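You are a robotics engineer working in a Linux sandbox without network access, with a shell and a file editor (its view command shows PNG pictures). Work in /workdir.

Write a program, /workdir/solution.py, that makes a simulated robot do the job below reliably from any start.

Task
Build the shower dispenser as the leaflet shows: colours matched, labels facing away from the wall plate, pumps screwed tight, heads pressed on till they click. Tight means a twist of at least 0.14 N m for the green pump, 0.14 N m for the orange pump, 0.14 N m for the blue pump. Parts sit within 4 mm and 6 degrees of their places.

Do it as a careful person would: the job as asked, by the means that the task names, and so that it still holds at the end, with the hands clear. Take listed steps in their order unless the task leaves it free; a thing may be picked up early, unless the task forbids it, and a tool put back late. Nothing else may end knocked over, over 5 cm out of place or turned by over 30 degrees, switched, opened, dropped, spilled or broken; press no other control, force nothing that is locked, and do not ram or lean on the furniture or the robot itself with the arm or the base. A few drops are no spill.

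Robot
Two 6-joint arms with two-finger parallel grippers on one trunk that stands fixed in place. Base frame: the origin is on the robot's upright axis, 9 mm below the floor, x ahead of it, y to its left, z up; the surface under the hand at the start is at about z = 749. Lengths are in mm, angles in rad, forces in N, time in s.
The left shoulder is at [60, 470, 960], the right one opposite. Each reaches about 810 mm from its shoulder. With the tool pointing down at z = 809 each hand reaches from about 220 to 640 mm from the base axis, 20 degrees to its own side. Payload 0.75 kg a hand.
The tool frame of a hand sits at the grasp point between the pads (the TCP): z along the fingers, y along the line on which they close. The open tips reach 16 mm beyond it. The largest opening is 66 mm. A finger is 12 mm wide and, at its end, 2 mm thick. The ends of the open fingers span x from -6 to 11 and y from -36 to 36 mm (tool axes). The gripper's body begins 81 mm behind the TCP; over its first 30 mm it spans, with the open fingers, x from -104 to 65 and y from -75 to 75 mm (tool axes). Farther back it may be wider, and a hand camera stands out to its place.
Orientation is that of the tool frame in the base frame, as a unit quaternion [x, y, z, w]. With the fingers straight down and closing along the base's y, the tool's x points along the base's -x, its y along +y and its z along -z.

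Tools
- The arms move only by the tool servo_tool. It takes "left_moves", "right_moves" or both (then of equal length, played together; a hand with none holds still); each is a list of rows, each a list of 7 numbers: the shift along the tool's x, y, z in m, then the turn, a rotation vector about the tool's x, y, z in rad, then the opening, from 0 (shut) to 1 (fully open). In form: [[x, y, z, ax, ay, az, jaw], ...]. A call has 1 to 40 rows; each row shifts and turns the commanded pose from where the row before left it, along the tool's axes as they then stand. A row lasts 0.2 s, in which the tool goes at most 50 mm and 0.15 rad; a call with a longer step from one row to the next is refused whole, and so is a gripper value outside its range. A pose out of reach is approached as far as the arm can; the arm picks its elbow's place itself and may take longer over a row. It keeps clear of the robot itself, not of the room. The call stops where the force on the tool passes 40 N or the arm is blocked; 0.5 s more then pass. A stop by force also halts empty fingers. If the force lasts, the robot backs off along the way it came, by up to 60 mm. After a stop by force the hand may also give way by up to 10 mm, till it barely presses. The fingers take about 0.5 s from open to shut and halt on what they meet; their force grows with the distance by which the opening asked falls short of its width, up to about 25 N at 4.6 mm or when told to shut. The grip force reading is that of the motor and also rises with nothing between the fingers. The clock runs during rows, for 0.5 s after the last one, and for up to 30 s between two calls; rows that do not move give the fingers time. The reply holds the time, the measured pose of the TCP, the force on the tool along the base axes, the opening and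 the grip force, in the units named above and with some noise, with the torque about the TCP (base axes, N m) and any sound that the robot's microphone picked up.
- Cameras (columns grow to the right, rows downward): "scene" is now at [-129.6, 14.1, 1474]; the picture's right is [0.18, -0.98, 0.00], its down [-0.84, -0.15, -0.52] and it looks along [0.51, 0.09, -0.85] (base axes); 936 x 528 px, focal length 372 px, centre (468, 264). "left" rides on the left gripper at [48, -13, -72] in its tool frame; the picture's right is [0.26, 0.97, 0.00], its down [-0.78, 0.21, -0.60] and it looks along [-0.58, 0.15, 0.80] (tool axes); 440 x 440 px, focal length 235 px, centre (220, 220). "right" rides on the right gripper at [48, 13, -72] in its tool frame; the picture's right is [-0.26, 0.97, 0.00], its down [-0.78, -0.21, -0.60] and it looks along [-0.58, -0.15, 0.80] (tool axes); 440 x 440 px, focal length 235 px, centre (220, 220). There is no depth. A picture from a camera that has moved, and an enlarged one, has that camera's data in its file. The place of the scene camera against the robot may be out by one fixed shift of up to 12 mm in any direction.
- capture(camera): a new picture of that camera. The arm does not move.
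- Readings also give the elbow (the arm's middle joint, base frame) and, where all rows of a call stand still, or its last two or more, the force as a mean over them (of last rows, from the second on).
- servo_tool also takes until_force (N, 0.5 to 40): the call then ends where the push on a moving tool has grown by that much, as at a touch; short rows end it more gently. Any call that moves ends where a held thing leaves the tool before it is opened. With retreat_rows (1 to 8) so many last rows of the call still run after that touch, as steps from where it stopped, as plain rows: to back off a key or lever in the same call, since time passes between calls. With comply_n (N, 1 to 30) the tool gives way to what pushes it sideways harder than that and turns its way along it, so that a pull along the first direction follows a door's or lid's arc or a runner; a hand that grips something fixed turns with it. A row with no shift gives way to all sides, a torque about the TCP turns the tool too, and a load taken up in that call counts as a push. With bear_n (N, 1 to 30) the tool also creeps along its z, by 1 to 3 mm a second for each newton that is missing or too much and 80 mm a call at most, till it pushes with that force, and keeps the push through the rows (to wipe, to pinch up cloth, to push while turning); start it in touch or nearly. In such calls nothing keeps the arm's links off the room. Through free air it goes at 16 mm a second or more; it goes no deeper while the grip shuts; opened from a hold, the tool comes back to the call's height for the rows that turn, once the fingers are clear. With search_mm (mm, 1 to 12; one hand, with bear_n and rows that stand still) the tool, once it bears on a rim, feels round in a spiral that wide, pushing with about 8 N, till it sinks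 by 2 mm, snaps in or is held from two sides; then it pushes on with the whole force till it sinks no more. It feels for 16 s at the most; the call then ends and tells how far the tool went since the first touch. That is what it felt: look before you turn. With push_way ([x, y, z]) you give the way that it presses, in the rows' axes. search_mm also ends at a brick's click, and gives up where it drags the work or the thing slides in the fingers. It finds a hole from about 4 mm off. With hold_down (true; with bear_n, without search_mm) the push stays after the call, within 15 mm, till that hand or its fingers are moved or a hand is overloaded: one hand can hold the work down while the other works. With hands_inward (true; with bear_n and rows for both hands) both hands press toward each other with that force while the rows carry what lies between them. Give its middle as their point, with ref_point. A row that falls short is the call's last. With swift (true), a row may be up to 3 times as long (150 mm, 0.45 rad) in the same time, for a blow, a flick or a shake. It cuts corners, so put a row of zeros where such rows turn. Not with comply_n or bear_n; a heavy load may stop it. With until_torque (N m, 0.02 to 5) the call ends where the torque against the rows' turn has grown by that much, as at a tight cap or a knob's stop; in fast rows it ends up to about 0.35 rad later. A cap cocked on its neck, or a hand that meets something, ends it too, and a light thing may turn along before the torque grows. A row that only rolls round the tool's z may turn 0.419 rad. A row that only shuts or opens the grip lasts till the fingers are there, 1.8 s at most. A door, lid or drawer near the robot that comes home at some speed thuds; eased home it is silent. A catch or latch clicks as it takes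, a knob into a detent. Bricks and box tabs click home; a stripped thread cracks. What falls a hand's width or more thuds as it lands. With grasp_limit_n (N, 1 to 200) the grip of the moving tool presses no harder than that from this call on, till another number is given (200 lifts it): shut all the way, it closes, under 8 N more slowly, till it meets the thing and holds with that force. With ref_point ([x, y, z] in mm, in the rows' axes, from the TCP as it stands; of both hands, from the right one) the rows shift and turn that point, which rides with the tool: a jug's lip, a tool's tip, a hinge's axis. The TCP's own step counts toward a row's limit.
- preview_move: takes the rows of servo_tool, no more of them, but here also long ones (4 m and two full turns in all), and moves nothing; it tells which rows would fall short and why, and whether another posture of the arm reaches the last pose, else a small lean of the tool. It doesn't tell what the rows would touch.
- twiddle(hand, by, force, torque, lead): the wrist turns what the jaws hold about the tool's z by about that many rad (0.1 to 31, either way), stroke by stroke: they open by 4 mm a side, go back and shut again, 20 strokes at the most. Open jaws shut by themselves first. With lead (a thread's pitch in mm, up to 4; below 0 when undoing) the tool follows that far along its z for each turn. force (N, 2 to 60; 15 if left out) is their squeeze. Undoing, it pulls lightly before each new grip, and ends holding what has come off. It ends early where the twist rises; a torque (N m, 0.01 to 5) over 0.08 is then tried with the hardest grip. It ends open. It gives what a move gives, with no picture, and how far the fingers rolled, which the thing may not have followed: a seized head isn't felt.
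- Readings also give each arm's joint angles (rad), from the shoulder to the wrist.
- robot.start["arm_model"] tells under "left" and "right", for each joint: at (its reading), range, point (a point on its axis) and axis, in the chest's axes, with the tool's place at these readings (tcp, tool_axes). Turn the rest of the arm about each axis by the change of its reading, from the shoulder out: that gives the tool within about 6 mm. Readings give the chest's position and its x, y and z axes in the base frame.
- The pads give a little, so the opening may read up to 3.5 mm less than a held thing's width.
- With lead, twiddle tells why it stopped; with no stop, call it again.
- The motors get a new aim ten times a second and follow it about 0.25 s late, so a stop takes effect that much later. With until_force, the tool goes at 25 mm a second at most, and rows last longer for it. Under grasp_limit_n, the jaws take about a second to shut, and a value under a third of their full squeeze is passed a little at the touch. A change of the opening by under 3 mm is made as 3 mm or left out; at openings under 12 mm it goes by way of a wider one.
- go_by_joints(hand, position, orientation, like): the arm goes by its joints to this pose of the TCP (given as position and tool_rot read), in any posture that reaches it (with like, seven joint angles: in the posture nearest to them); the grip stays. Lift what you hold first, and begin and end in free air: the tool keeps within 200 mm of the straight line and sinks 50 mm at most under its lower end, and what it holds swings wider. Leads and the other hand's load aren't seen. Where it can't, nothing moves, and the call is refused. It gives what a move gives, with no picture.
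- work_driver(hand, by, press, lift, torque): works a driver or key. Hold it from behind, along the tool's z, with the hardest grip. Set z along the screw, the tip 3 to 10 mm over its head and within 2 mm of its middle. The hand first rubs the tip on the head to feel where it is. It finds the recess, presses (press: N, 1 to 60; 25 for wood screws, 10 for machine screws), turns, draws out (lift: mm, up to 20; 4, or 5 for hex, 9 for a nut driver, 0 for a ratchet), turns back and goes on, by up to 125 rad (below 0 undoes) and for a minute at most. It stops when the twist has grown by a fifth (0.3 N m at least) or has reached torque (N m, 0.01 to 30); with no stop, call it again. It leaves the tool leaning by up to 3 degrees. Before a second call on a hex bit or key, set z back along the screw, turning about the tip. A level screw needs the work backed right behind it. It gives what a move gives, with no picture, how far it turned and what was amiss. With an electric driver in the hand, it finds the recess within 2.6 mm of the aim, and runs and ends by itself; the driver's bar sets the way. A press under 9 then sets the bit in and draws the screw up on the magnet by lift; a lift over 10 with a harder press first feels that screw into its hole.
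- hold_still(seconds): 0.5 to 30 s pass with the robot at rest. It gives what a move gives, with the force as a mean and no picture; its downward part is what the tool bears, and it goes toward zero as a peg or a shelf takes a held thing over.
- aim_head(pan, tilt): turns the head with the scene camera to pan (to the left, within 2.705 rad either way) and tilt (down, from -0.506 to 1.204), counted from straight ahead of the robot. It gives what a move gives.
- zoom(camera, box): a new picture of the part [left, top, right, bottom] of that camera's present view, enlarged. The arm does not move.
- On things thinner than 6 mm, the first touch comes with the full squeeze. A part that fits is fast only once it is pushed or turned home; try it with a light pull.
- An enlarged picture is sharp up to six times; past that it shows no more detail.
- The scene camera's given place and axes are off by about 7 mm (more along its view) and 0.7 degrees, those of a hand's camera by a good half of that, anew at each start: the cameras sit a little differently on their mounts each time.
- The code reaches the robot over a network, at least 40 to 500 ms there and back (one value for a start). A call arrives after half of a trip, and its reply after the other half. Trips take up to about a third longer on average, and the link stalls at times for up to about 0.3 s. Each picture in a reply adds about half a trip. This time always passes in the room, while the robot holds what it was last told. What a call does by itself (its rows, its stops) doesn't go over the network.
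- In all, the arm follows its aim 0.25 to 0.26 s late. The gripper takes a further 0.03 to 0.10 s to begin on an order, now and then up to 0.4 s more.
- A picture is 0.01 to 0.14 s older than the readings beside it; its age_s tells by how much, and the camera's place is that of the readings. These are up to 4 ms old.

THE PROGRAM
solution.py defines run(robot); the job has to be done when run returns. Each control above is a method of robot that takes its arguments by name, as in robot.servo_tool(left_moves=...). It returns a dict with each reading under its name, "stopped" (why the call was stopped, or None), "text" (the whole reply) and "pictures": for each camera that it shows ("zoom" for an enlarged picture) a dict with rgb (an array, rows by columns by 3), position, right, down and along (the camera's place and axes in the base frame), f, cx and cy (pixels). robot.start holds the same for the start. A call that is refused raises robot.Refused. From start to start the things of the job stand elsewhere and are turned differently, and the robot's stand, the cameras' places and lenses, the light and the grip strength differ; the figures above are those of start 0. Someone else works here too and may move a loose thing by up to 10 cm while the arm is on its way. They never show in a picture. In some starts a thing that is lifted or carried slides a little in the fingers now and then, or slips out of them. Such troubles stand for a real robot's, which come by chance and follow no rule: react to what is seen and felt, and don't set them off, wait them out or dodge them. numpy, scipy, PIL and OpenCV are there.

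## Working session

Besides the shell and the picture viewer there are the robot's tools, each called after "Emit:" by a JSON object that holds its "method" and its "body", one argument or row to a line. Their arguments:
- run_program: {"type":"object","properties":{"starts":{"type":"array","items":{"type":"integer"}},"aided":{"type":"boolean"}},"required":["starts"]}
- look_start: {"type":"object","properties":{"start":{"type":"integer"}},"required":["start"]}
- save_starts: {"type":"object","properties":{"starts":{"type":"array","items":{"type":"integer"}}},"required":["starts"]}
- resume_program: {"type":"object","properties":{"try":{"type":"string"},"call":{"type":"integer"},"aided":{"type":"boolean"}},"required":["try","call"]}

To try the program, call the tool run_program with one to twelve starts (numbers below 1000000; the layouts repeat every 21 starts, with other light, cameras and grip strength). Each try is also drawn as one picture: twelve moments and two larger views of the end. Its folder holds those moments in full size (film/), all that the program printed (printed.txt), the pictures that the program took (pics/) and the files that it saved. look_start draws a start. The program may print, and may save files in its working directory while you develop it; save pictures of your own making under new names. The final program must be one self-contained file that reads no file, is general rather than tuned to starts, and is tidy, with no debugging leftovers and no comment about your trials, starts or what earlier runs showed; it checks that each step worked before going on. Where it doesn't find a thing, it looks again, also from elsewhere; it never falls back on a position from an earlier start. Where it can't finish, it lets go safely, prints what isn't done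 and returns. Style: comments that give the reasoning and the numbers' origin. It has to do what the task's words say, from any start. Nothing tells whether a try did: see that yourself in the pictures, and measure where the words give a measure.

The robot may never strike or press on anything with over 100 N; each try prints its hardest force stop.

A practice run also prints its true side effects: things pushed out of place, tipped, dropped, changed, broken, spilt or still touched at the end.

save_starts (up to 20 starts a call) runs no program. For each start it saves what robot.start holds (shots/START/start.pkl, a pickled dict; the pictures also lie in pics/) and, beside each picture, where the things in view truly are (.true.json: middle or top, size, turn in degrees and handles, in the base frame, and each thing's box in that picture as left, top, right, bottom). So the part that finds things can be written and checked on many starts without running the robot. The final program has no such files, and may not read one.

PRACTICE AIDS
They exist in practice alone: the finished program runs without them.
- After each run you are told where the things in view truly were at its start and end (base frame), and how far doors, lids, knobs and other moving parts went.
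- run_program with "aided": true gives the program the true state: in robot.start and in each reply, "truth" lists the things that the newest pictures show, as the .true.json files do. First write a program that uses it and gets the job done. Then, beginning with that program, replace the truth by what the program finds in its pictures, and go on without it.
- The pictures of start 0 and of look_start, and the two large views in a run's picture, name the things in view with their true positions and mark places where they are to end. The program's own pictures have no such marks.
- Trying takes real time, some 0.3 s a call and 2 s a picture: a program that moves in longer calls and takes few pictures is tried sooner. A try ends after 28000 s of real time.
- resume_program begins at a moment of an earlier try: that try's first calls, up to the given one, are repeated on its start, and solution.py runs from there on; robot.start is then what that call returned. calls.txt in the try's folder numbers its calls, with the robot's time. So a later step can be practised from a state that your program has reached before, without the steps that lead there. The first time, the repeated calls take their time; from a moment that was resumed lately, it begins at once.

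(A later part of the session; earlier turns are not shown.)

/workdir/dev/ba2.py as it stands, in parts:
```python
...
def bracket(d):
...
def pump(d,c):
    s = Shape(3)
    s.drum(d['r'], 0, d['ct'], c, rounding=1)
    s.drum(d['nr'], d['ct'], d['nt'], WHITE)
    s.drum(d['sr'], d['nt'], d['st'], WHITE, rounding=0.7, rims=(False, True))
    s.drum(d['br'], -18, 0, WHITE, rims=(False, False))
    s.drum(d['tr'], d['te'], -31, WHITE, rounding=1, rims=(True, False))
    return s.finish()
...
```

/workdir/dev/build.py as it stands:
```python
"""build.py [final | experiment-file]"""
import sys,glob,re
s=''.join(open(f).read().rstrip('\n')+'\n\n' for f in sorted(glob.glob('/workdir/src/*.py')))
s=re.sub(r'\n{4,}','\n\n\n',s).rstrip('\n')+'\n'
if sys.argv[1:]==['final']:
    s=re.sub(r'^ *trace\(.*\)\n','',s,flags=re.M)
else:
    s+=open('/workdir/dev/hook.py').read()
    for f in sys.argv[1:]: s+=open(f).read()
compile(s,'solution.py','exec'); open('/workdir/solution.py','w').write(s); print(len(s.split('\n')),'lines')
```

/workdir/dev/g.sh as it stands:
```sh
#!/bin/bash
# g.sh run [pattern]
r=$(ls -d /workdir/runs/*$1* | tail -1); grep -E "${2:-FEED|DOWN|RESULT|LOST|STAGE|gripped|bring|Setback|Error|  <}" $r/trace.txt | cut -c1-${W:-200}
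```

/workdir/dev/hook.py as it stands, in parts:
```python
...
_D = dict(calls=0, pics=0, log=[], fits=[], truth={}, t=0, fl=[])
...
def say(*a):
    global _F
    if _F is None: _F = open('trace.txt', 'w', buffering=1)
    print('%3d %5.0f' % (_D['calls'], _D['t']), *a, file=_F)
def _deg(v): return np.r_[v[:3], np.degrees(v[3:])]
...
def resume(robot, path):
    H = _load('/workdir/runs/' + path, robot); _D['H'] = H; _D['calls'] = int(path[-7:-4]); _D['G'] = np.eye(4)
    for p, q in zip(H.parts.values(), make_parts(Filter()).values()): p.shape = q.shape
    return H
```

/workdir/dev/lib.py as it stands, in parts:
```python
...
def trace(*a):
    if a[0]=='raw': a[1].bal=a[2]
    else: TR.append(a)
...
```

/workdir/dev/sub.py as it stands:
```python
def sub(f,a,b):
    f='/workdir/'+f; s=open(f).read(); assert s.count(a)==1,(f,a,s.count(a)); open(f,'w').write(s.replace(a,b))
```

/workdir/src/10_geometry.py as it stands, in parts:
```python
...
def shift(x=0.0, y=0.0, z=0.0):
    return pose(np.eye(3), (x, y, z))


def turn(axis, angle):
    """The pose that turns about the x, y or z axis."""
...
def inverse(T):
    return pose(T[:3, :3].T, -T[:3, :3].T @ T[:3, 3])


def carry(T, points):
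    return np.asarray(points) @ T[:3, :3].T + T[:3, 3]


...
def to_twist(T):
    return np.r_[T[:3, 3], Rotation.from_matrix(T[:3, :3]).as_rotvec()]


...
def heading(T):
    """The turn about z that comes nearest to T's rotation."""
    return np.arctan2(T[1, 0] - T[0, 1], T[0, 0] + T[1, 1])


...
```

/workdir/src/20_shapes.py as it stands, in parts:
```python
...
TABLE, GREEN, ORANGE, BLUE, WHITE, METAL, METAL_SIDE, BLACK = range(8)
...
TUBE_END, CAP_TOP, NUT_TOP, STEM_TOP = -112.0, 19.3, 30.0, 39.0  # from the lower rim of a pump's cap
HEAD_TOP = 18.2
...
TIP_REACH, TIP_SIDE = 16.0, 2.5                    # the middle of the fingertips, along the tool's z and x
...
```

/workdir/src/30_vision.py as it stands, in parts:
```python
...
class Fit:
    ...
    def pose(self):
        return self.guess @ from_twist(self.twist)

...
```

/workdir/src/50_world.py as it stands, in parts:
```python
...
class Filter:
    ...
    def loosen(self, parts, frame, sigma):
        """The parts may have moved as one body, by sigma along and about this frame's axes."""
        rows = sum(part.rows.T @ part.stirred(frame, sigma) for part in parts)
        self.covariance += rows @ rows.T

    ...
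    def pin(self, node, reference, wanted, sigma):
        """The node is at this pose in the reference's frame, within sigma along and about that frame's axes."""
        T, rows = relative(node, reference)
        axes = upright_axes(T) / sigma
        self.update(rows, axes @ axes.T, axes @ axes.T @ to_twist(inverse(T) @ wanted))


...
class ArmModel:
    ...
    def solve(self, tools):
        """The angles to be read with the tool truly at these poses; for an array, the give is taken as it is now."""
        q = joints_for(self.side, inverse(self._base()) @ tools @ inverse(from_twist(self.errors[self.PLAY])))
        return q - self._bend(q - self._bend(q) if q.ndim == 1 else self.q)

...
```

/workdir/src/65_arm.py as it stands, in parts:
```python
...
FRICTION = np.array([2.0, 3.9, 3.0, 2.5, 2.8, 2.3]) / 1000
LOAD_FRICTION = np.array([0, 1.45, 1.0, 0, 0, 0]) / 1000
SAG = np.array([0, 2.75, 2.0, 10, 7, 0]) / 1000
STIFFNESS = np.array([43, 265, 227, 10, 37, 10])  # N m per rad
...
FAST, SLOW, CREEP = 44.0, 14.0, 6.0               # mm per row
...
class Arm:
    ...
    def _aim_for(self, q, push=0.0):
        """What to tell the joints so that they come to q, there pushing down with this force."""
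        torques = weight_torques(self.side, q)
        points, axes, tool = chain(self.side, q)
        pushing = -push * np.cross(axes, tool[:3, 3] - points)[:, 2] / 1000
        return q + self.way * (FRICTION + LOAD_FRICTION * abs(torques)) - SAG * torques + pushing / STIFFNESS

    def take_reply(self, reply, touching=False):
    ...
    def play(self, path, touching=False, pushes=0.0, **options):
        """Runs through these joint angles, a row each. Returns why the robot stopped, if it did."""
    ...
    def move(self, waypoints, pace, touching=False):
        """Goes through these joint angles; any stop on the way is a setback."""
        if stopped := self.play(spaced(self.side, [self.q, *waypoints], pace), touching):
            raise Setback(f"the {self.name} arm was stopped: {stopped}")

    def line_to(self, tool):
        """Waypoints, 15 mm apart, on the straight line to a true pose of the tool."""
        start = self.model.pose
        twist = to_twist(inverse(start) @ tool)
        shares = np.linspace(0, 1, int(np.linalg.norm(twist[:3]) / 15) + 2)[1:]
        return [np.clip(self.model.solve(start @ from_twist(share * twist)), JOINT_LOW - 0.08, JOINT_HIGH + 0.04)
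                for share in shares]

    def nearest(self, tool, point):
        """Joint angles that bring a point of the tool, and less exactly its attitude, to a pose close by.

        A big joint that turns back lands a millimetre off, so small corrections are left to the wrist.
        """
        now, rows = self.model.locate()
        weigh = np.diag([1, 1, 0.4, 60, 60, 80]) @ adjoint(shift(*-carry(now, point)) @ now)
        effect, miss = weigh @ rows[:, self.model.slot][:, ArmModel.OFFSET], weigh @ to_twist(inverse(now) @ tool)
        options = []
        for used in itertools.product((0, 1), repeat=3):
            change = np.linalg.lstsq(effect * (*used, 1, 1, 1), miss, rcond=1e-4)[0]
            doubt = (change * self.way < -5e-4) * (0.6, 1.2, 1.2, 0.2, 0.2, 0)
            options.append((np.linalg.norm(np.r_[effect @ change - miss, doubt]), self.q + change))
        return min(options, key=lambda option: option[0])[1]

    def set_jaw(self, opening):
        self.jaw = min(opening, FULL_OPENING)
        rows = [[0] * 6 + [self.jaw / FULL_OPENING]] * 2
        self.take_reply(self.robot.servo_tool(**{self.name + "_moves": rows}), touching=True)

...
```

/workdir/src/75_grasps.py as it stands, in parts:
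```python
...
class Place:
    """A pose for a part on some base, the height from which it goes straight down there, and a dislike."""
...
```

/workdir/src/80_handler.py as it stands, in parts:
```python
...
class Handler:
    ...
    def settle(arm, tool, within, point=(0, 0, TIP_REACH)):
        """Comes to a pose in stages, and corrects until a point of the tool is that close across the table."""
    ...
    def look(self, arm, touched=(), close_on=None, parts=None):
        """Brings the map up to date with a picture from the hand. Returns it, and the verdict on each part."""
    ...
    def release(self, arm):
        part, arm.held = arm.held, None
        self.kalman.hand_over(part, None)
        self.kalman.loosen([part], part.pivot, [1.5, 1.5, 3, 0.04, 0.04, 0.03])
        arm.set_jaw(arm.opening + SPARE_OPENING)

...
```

```bash
cd /workdir/dev && python3 - <<'E'
from sub import sub
f='src/65_arm.py'
sub(f,'''        return q + self.way * (FRICTION + LOAD_FRICTION * abs(torques)) - SAG * torques + pushing / STIFFNESS
''','''        way = np.clip(pushing / 0.5, -1, 1) if push else self.way
        return q + way * (FRICTION + LOAD_FRICTION * abs(torques - pushing)) - SAG * torques + pushing / STIFFNESS
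''')
sub(f,'''    def nearest(self, tool, point):''','''    def nearest(self, tool, point, wrist_only=False):''')
sub(f,'''itertools.product((0, 1), repeat=3):
            change''','''itertools.product((0, not wrist_only), repeat=3):
            change''')
E
cd ..; cat > dev/e13.py <<'E'
def tr(*k): t=_D['truth'].get(k); return t and (t['centre'],t['yaw'],t['tilt'],t['foot_top_z'])
def experiment(robot):
    self=resume(robot,'032_start0/state_478.pkl'); bracket=self.parts['bracket',METAL]; arm=self.arms[0]
    colour=GREEN; pump=self.parts['pump',colour]; bottle=self.parts['bottle',colour]; part=self.parts['head',colour]; _D['G']=inverse(part.local)
    T=shift(*carry(pump.pose,(0,0,STEM_TOP)))@turn('z',heading(bracket.pose)); place=Place(pump,inverse(pump.pose)@T,10)
    off=lambda:_deg(to_twist(inverse(place.pose)@part.pose))
    self.release(arm); arm.move(arm.line_to(shift(z=45)@arm.model.pose),SLOW)
    self.kalman.pin(part,pump,place.local,[.3,.3,5,.05,.05,1])
    self.look(arm,[part]); say('RES',off(),tr('head',1),tr('pump',1)); trace('stage',self,'loose')
    tool=shift(*carry(part.pose,(0,0,HEAD_TOP)))@turn('z',heading(arm.model.pose@turn('y',np.pi)))@turn('y',np.pi)@shift(-TIP_SIDE,0,-TIP_REACH); pt=(TIP_SIDE,0,TIP_REACH)
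    arm.set_jaw(6); self.settle(arm,shift(z=3)@tool,1,pt)
    arm.move([arm.nearest(shift(z=-1)@tool,pt)],CREEP,touching=True)
    tool=shift(*(carry(arm.model.pose,pt)-carry(tool,pt)))@tool
    for push in (4,8,12,16,20,24,28,32,36,40):
        T=shift(z=arm.model.pose[2,3]-tool[2,3])@tool
        q=np.r_[arm.model.solve(T)[:3],arm.nearest(T,pt,True)[3:]]
        s=arm.play([q]*2,touching=True,pushes=(push-2,push)); robot.capture(camera='scene')
        say('RES',push,carry(arm.model.pose,pt)-carry(tool,pt),(arm.q-arm.aim)*1e3,arm.reply['left_ft_force'],tr('head',1),tr('pump',1)[:3])
        if s: break
    arm.play([q]*4,touching=True,pushes=(24,16,8,1))
    arm.move(arm.line_to(shift(z=45)@tool),SLOW); arm.set_jaw(50); self.kalman.pin(part,pump,place.local,[.3,.3,5,.02,.02,1]); self.kalman.loosen([part],part.pivot,[0,0,4,0,0,0])
    self.look(arm,[part]); say('RES',off(),tr('head',1),tr('pump',1)); trace('stage',self,'pressed')
    self.settle(arm,shift(z=-13)@tool,1,pt); arm.set_jaw(0)
    for i in range(5):
        r=robot.servo_tool(left_moves=[[0,0,0,0,0,.06,0]]); robot.capture(camera='left'); say('RES',r['left_wrist_torque'],tr('head',1),tr('pump',1))
E
python3 dev/build.py dev/e13.py
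```

```text
1949 lines
```

Emit:
{"method": "resume_program", "body": {
  "try": "032_start0",
  "call": 478,
  "aided": true
}}

```text
start 0: the program ran to its end; ended at 941 s after 38 calls; force stops 1, the hardest at 40 N; side effects: disp green head is still touched; picture: runs/033_start0/film.png
truly, at the start (base frame, mm): dispenser bracket middle [467.0, 45.0, 784.0], turned -80.0 degrees; shampoo bottle middle [637.0, 193.0, 822.0], turned 9.0 degrees; green collar middle [504.0, 285.0, 754.0], turned -119.0 degrees; conditioner bottle middle [523.0, 372.0, 822.0], turned 148.0 degrees; orange collar middle [550.0, 521.0, 754.0], turned 156.0 degrees; body wash bottle middle [620.0, 100.0, 822.0], turned -71.0 degrees; blue collar middle [622.0, 287.0, 754.0], turned -38.0 degrees; neck plate middle [323.0, 163.0, 757.0], turned -93.0 degrees; green pump middle [266.0, -256.0, 761.0], turned -169.0 degrees; green pump head middle [370.0, -319.0, 758.0], turned -121.0 degrees; orange pump middle [364.0, -23.0, 761.0], turned -8.0 degrees; orange pump head middle [326.0, -242.0, 758.0], turned 128.0 degrees; blue pump middle [478.0, -169.0, 761.0], turned 177.0 degrees; blue pump head middle [306.0, -92.0, 758.0], turned 150.0 degrees
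truly, at the end (base frame, mm): dispenser bracket middle [371.0, 149.0, 784.0], turned -110.0 degrees; shampoo bottle middle [396.0, 222.0, 826.0], turned -110.0 degrees; green collar middle [397.0, 223.0, 877.0], turned -149.0 degrees; conditioner bottle middle [370.0, 149.0, 826.0], turned -109.0 degrees; orange collar middle [370.0, 150.0, 877.0], turned 94.0 degrees; body wash bottle middle [344.0, 79.0, 826.0], turned -111.0 degrees; blue collar middle [344.0, 80.0, 877.0], turned -80.0 degrees; neck plate middle [370.0, 151.0, 864.0], turned 70.0 degrees; green pump middle [396.0, 222.0, 847.0], turned -169.0 degrees; green pump head middle [386.0, 228.0, 923.0], turned -120.0 degrees; orange pump middle [369.0, 151.0, 861.0], turned -154.0 degrees; orange pump head middle [326.0, -242.0, 758.0], turned 128.0 degrees; blue pump middle [478.0, -169.0, 761.0], turned 177.0 degrees; blue pump head middle [306.0, -92.0, 758.0], turned 150.0 degrees; dispenser leaflet middle [803.0, 48.0, 882.0], turned -92.0 degrees
```

```bash
cd /workdir && W=290 dev/g.sh 033 'RES|OFF|LOST|Error|Setb|  <|STAGE|grip|in hand|bring'
```

```text
481   900 RES [ 0.1 -0.  -4.6 -4.6 -0.4  8.1] ([384.0, 223.0, 929.0], -103.0, 0, [920.0, 938.0]) ([395.0, 221.0, 847.0], -154.0, 0, [772.0, 923.0])
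481   900 STAGE loose cpu 1
487   908 RES 4 [-0.3  0.6 -0.1] [-0.5  0.4 -4.   1.   2.2  2.5] [-2.3, 1.3, 7.9] ([384.0, 224.0, 928.0], -103.0, 1, [918.0, 937.0]) ([395.0, 221.0, 847.0], -154.0, 0)
489   910 RES 8 [-0.4  0.6 -0.1] [-0.4 -3.5 -8.   4.2  1.9  2.1] [6.6, -5.7, 16.1] ([384.0, 224.0, 928.0], -103.0, 1, [918.0, 937.0]) ([395.0, 221.0, 847.0], -154.0, 0)
491   912 RES 12 [-0.5  0.8 -0.3] [  1.2  -7.5 -11.6   3.4   1.2   6. ] [0.4, -0.9, 14.6] ([384.0, 224.0, 928.0], -103.0, 1, [918.0, 937.0]) ([395.0, 221.0, 847.0], -154.0, 0)
493   914 RES 16 [-1.1  1.1 -0.9] [  3.  -14.  -16.3   5.2   1.5   3.5] [5.4, -6.6, 19.2] ([383.0, 224.0, 927.0], -103.0, 1, [918.0, 936.0]) ([395.0, 221.0, 847.0], -154.0, 0)
494   916    < servo_tool None ['heard: snap']
495   916 RES 20 [-1.8  1.9 -4.6] [  3.4 -18.1 -18.5   7.9   0.1  -1.2] [3.4, -4.8, 20.7] ([382.0, 225.0, 923.0], -103.0, 1, [914.0, 933.0]) ([394.0, 222.0, 847.0], -153.0, 1)
497   918 RES 24 [-0.8  1.8 -5.5] [  3.1 -30.9 -28.7   8.4  -0.7  -1.8] [5.1, -5.5, 30.5] ([383.0, 225.0, 922.0], -103.0, 0, [913.0, 931.0]) ([395.0, 222.0, 847.0], -153.0, 0)
498   920    < servo_tool stopped in row 2 (left hand): the force on the tool passed its limit at 40 N (the readings are from after the stop); the commanded pose is now the measured one ['stops so far: 1, the hardest at 40 N', 'stopped in row 2 (left hand): the force on the tool passed its
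499   920 RES 28 [-1.2  0.9 -5. ] [ 2.  28.9  0.4 -2.4  3.5 -2.3] [1.2, -0.7, 4.7] ([384.0, 224.0, 923.0], -103.0, 0, [914.0, 932.0]) ([395.0, 221.0, 847.0], -153.0, 0)
500   923    < servo_tool None ['stops so far: 1, the hardest at 40 N']
501   925    < servo_tool None ['stops so far: 1, the hardest at 40 N']
502   926    < servo_tool None ['stops so far: 1, the hardest at 40 N']
503   926 RES [-0.2 -1.2 -8.6 -2.  -0.1  6.9] ([384.0, 224.0, 923.0], -103.0, 0, [914.0, 932.0]) ([395.0, 221.0, 847.0], -153.0, 0, [772.0, 923.0])
503   926 STAGE pressed cpu 1
504   929    < servo_tool None ['stops so far: 1, the hardest at 40 N']
505   931    < servo_tool None ['stops so far: 1, the hardest at 40 N']
506   932    < servo_tool None ['stops so far: 1, the hardest at 40 N']
507   933    < servo_tool None ['stops so far: 1, the hardest at 40 N']
508   933 RES [-0.01, -0.02, 0.08] ([385.0, 225.0, 923.0], -106.0, 1, [913.0, 932.0]) ([396.0, 222.0, 847.0], -155.0, 0, [771.0, 923.0])
509   935    < servo_tool None ['stops so far: 1, the hardest at 40 N']
510   935 RES [0.0, -0.01, 0.05] ([385.0, 226.0, 923.0], -109.0, 1, [913.0, 932.0]) ([396.0, 222.0, 847.0], -159.0, 0, [771.0, 923.0])
511   937    < servo_tool None ['stops so far: 1, the hardest at 40 N']
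512   937 RES [0.3, 0.33, 0.05] ([385.0, 227.0, 923.0], -113.0, 1, [913.0, 932.0]) ([396.0, 222.0, 847.0], -162.0, 0, [771.0, 923.0])
513   939    < servo_tool None ['stops so far: 1, the hardest at 40 N']
514   939 RES [0.26, 0.27, 0.05] ([386.0, 227.0, 923.0], -116.0, 1, [913.0, 932.0]) ([396.0, 222.0, 847.0], -166.0, 0, [771.0, 923.0])
515   940    < servo_tool None ['stops so far: 1, the hardest at 40 N']
516   940 RES [0.27, 0.26, -0.01] ([386.0, 228.0, 923.0], -120.0, 1, [913.0, 932.0]) ([396.0, 222.0, 847.0], -169.0, 0, [771.0, 923.0])
```

```bash
cd /workdir && wc -l src/*.py && cat src/00_head.py src/10_geometry.py src/20_shapes.py
```

```text
   16 src/00_head.py
   81 src/10_geometry.py
  232 src/20_shapes.py
  292 src/30_vision.py
   56 src/40_kinematics.py
  144 src/50_world.py
   55 src/55_parts.py
  272 src/60_sight.py
  140 src/65_arm.py
   77 src/70_room.py
  165 src/75_grasps.py
  218 src/80_handler.py
   82 src/90_job.py
 1830 total
"""Builds the shower dispenser in the leaflet's order: bottles, neck plate, collars, pumps, heads.

The parts are located by fitting the outlines of simple solid models to the pictures. One Kalman
filter holds the poses of all parts together with the errors of the arms and cameras, so every
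picture also calibrates the robot. A regrasp planner picks the arm and the grasp for each part, and
every step is checked by sight before the next one begins.

Lengths are in mm, angles in rad, forces in N. A pose is a 4 x 4 matrix; a twist is a small change
of pose, as three shifts followed by a rotation vector.
"""
import itertools

import cv2
import numpy as np
from scipy.spatial.transform import Rotation


# ---------------------------------------------------------------------------------------------
# Geometry
# ---------------------------------------------------------------------------------------------

def pose(rotation, position):
    T = np.eye(4)
    T[:3, :3], T[:3, 3] = rotation, position
    return T


def shift(x=0.0, y=0.0, z=0.0):
    return pose(np.eye(3), (x, y, z))


def turn(axis, angle):
    """The pose that turns about the x, y or z axis."""
    i, j = {"x": (1, 2), "y": (2, 0), "z": (0, 1)}[axis]
    T = np.eye(4)
    T[i, i] = T[j, j] = np.cos(angle)
    T[j, i] = np.sin(angle)
    T[i, j] = -T[j, i]
    return T


def inverse(T):
    return pose(T[:3, :3].T, -T[:3, :3].T @ T[:3, 3])


def carry(T, points):
    return np.asarray(points) @ T[:3, :3].T + T[:3, 3]


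def unit(v):
    return v / np.maximum(np.linalg.norm(v, axis=-1, keepdims=True), 1e-12)


def from_twist(v):
    return pose(cv2.Rodrigues(np.array(v[3:], float))[0], v[:3])


def to_twist(T):
    return np.r_[T[:3, 3], Rotation.from_matrix(T[:3, :3]).as_rotvec()]


def adjoint(T):
    """The matrix that takes a twist in T's own frame to the frame in which T is given."""
    A = np.zeros((6, 6))
    A[:3, :3] = A[3:, 3:] = T[:3, :3]
    A[:3, 3:] = np.cross(T[:3, 3], T[:3, :3].T).T
    return A


def upright_axes(T):
    """The matrix that takes a twist along the outer frame's axes, about T's origin, into T's frame."""
    return adjoint(pose(T[:3, :3].T, (0, 0, 0)))


def spread(T, sigma):
    """Covariance, in T's frame, of independent errors along and about the outer frame's axes."""
    A = upright_axes(T) * sigma
    return A @ A.T


def heading(T):
    """The turn about z that comes nearest to T's rotation."""
    return np.arctan2(T[1, 0] - T[0, 1], T[0, 0] + T[1, 1])


def lean(T):
    """Angle between T's z axis and the outer one."""
    return np.arccos(np.clip(T[2, 2], -1, 1))


def full_circle(count):
    return np.arange(count) * 2 * np.pi / count


def grid(*axes):
    return np.stack(np.meshgrid(*axes, indexing="ij"), -1).reshape(-1, len(axes))


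# ---------------------------------------------------------------------------------------------
# Solid models. All sizes were measured by fitting these models to close-up pictures.
# ---------------------------------------------------------------------------------------------

# Upright metal faces mirror the table and look unlike level ones, so they count as a material.
TABLE, GREEN, ORANGE, BLUE, WHITE, METAL, METAL_SIDE, BLACK = range(8)
COLOURS = {GREEN: "green", ORANGE: "orange", BLUE: "blue"}
STATION = {GREEN: -75.0, ORANGE: 0.0, BLUE: 75.0}  # x of each pocket, as the bracket's tags show
POCKET_Y = -1.55
FLOOR, RIM, LIP = 4.0, 32.1, 34.3                  # heights in the bracket; the lip flares out from the rim
SHOULDER, MOUTH = 115.0, 145.0                     # heights on a bottle
PLATE_UNDERSIDE, PLATE_TOP = 12.0, 16.0
COLLAR_TOP = 8.8
TUBE_END, CAP_TOP, NUT_TOP, STEM_TOP = -112.0, 19.3, 30.0, 39.0  # from the lower rim of a pump's cap
HEAD_TOP = 18.2
FULL_OPENING = 66.0
TIP_REACH, TIP_SIDE = 16.0, 2.5                    # the middle of the fingertips, along the tool's z and x
FAR = 1e5

# A box is cut by three pairs of planes, and its rounded edges by six slanted pairs more.
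SLABS = unit(np.array([[1, 0, 0], [0, 1, 0], [0, 0, 1], [1, 1, 0], [1, -1, 0],
                       [1, 0, 1], [1, 0, -1], [0, 1, 1], [0, 1, -1]], float))


class Shape:
    """Boxes and upright drums, with sample points on the lines that can show as edges.

    A sample is a point, a tangent and a radius. With a radius it stands for the outline of a
    rounded surface, which lies that far beside the point, square to the line of sight.
    """

    def __init__(self, spacing):
        self.spacing, self.solids, self.samples, self.slabs = spacing, [], [], SLABS[:3]

    def _add_samples(self, points, tangents, radius):
        for side in (radius, -radius) if radius else (0,):
            self.samples.append(np.c_[points, tangents, np.full(len(points), side)])

    def line(self, a, b, radius=0):
        a, b = np.array(a, float), np.array(b, float)
        count = int(np.linalg.norm(b - a) / self.spacing + 0.437)
        points = a + (np.arange(count)[:, None] + 0.5) / max(count, 1) * (b - a)
        self._add_samples(points, np.tile(unit(b - a), (count, 1)), radius)

    def rectangle(self, x0, y0, x1, y1, z):
        corners = [(x0, y0, z), (x1, y0, z), (x1, y1, z), (x0, y1, z)]
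        for k in range(4):
            self.line(corners[k - 1], corners[k])

    def circle(self, x, z, size, radius=0):
        a = full_circle(max(12, int(2 * np.pi * size / min(self.spacing, 3.5))))
        self._add_samples(np.c_[x + size * np.cos(a), size * np.sin(a), z + 0 * a],
                          np.c_[-np.sin(a), np.cos(a), 0 * a], radius)

    def box(self, low, high, material, rounding=0, hole=(0, 0), edges=True):
        """A box; hole is the x and the radius of an upright hole through it."""
        middle = (np.array(low) + high) / 2
        half = high - middle - rounding
        reach = abs(SLABS) @ half + rounding
        if rounding:
            self.slabs = SLABS
        else:
            reach[3:] += 1
        self.solids.append((SLABS @ middle - reach, SLABS @ middle + reach, FAR, *hole, material))
        if edges:
            for k, u, v in itertools.product(range(3), (-1, 1), (-1, 1)):
                self.line(middle + half * np.roll([-1, u, v], k), middle + half * np.roll([1, u, v], k), rounding)
        if hole[1]:
            self.circle(hole[0], high[2], hole[1])

    def drum(self, size, z0, z1, material, bore=0, rounding=0, rims=(True, True)):
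        """A cylinder about the z axis; rims tells whether its lower and upper edge are sharp."""
        high = np.r_[size + 0.1, size + 0.1, z1, [FAR] * 6]
        low = np.r_[-high[:2], z0, -high[3:]]
        self.solids.append((low, high, size, 0, bore, material))
        self.line((0, 0, z0 + rounding), (0, 0, z1 - rounding), size)
        for z, inward in itertools.compress(((z0, 1), (z1, -1)), rims):
            self.circle(0, z + inward * rounding, size - rounding, rounding)
            if bore:
                self.circle(0, z, bore)

    def finish(self):
        low, high, self.size, self.hole_x, self.hole_size, self.material = map(np.array, zip(*self.solids))
        self.low, self.high = low[:, :len(self.slabs)], high[:, :len(self.slabs)]
        samples = np.vstack(self.samples)
        self.points, self.tangents, self.radii = samples[:, :3], samples[:, 3:6], samples[:, 6]
        self.corners = grid(*zip(low[:, :3].min(0), high[:, :3].max(0)))
        self.middle = self.corners.mean(0)
        self.reach = np.linalg.norm(self.corners[0] - self.middle)
        cloud = np.vstack([self._skin(*solid) for solid in zip(low[:, :3], high[:, :3], self.size)])
        self.skin = cloud[np.unique(np.round(cloud / 3), axis=0, return_index=True)[1]]
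        return self

    @staticmethod
    def _skin(low, high, size):
        """Points at most 16 mm apart on one solid, for testing a carried part against obstacles."""
        axes = [np.linspace(a, b, int((b - a) / 16) + 2) for a, b in zip(low, high)]
        if size < FAR:
            a, z = grid(full_circle(8), axes[2]).T
            return np.c_[size * np.cos(a), size * np.sin(a), z]
        points = grid(*axes)
        return points[((points == low) | (points == high)).any(1)]

    def cast(self, origin, rays):
        """Distance, material and face number of what each ray meets first (distance FAR: nothing)."""
        slope = (rays @ self.slabs.T).T[:, None, :]
        slope = 1 / np.where(abs(slope) < 1e-9, 1e-9, slope)
        a = (self.low - self.slabs @ origin).T[:, :, None] * slope
        b = (self.high - self.slabs @ origin).T[:, :, None] * slope
        near = np.minimum(a, b)
        face, enter, leave = near.argmax(0), near.max(0), np.maximum(a, b).min(0)
        flat = rays[:, 0] ** 2 + rays[:, 1] ** 2 + 1e-12

        def through_cylinder(x, size):
            half = (origin[0] - x)[:, None] * rays[:, 0] + origin[1] * rays[:, 1]
            root = half ** 2 - flat * ((origin[0] - x) ** 2 + origin[1] ** 2 - size ** 2)[:, None]
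            root = np.sign(root) * np.sqrt(abs(root))
            return (-half - root) / flat, (-half + root) / flat

        if self.size.min() < FAR:
            first, last = through_cylinder(0 * self.size, self.size)
            face[first > enter] = len(SLABS)
            enter, leave = np.maximum(enter, first), np.minimum(leave, last)
        if self.hole_size.any():
            first, last = through_cylinder(self.hole_x, self.hole_size)
            in_hole = (first < enter) & (enter < last)
            face[in_hole] = len(SLABS) + 1
            enter = np.where(in_hole, last, enter)
        enter[(enter >= leave) | (enter < 0)] = FAR
        solid, ray = enter.argmin(0), np.arange(len(rays))
        material, face = self.material[solid], face[solid, ray]
        return enter[solid, ray], np.where((material == METAL) & (face != 2), METAL_SIDE, material), face

    def distance(self, points):
        """Distance of each point from the shape, below zero inside; holes count as filled."""
        out = np.maximum(self.low[:, None, :3] - points, points - self.high[:, None, :3])
        drums = self.size < FAR
        out[drums, :, 0] = np.hypot(points[:, 0], points[:, 1]) - self.size[drums, None]
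        out[drums, :, 1] = -FAR
        return (np.linalg.norm(np.maximum(out, 0), axis=2) + np.minimum(out.max(2), 0)).min(0)


def bracket_shape():
    """The wall plate is on the +y side, so labels and spouts face -y in every part's own frame."""
    s = Shape(6)
    s.box((-118, -32, 0), (118, 28.7, FLOOR), METAL, edges=False)
    s.box((-118, 28.7, 0), (118, 32, 70), METAL, edges=False)
    s.line((-118, -32, FLOOR), (118, -32, FLOOR))
    s.rectangle(-118, 28.7, 118, 32, 70)
    for x in (-118, 118):
        s.line((x, -32, FLOOR), (x, 28.7, FLOOR))
        s.line((x, 28.7, FLOOR), (x, 28.7, 70))
    for colour, x in STATION.items():
        for half_x, half_y, wall, z0, z1 in ((30.7, 27.5, 0.5, RIM, LIP), (30.05, 27.25, 2.9, FLOOR, RIM)):
            x0, x1, y0, y1 = x - half_x, x + half_x, POCKET_Y - half_y, POCKET_Y + half_y
            for a, b in (((x0, y0), (x1, y0 + wall)), ((x0, y1 - wall), (x1, y1)),
                         ((x0, y0), (x0 + wall, y1)), ((x1 - wall, y0), (x1, y1))):
                s.box((*a, z0), (*b, z1), METAL, edges=False)
            inset = wall if z1 == RIM else 0
            s.rectangle(x0 + inset, y0 + inset, x1 - inset, y1 - inset, z1)
        s.box((x - 20, y0 - 0.1, 10.5), (x + 20, y0, 22), colour)
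    return s.finish()


def bottle_shape(colour):
    s = Shape(5)
    s.box((-26, -23, 0), (26, 23, SHOULDER), colour, rounding=4)
    s.drum(12, SHOULDER, MOUTH, colour, bore=8.1, rims=(False, True))
    s.box((-22.2, -23.1, 39), (22.2, -23, 106), WHITE)
    return s.finish()


def plate_shape():
    s = Shape(6)
    for (x0, x1), x in zip(((-108, -37), (-37, 37), (37, 108)), STATION.values()):
        s.box((x0, -27, PLATE_UNDERSIDE), (x1, 27, PLATE_TOP), METAL, hole=(x, 13.45), edges=False)
    for y in (-27, 24.5):
        s.box((-108, y, 0), (108, y + 2.5, PLATE_UNDERSIDE), METAL, edges=False)
    s.rectangle(-108, -27, 108, 27, PLATE_TOP)
    return s.finish()


def collar_shape(colour):
    s = Shape(3)
    s.drum(19, 0, COLLAR_TOP, colour, bore=12.6)
    return s.finish()


def pump_shape(colour):
    s = Shape(3)
    s.drum(17.2, 0, CAP_TOP, colour, rounding=1)
    s.drum(7, CAP_TOP, NUT_TOP, WHITE)
    s.drum(3.95, NUT_TOP, STEM_TOP, WHITE, rounding=0.7, rims=(False, True))
    s.drum(6.85, -18, 0, WHITE, rims=(False, False))
    s.drum(2.2, TUBE_END, -31, WHITE, rounding=1, rims=(False, False))
    return s.finish()


def head_shape(colour):
    s = Shape(2.5)
    s.drum(10.9, 0, HEAD_TOP, colour, rounding=1.5)
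    s.box((-3.9, -33.9, 11.8), (3.9, -9, 17.7), colour, rounding=1.5)
    return s.finish()


def rack_shape():
    s = Shape(7)
    for (x0, x1), x in zip(((-90, -30), (-30, 30), (30, 90)), (-60, 0, 60)):
        s.box((x0, -23, 121), (x1, 23, 127), WHITE, hole=(x, 8.7), edges=False)
    for x, foot in ((-90, -112), (84, 90)):
        s.box((x, -23, 0), (x + 6, 23, 121), WHITE, edges=False)
        s.box((foot, -12, 0), (foot + 22, 12, 6), WHITE, edges=False)
    s.rectangle(-90, -23, 90, 23, 127)
    return s.finish()


def block_shape(low, high, material):
    s = Shape(12)
    s.box(low, high, material)
    return s.finish()


def hand_balls(opening):
    """Balls (x, y, z, radius in the tool's frame) that cover the hand, with a margin that grows from the tips."""
    balls = [(x, y, -103, 31) for x in (-12, 12) for y in (-54, -18, 18, 54)]
    balls += [(54, -14, -80, 21), (54, 14, -80, 21), (-80, 0, -120, 39), (0, 0, -150, 40), (0, 0, -195, 42)]
    # A finger is a wedge, 12 x 2 at its tip and 62 x 24 at 64 mm behind it.
    for back, across, side in itertools.product((1, 5, 10, 16, 23, 31, 40, 51, 64), np.linspace(-1, 1, 4), (-1, 1)):
        radius = 0.85 + 0.2 * back
        balls.append((TIP_SIDE + across * (5 + 0.25 * back), side * (opening / 2 + radius), TIP_REACH - back, radius))
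    return np.array(balls, float)
```

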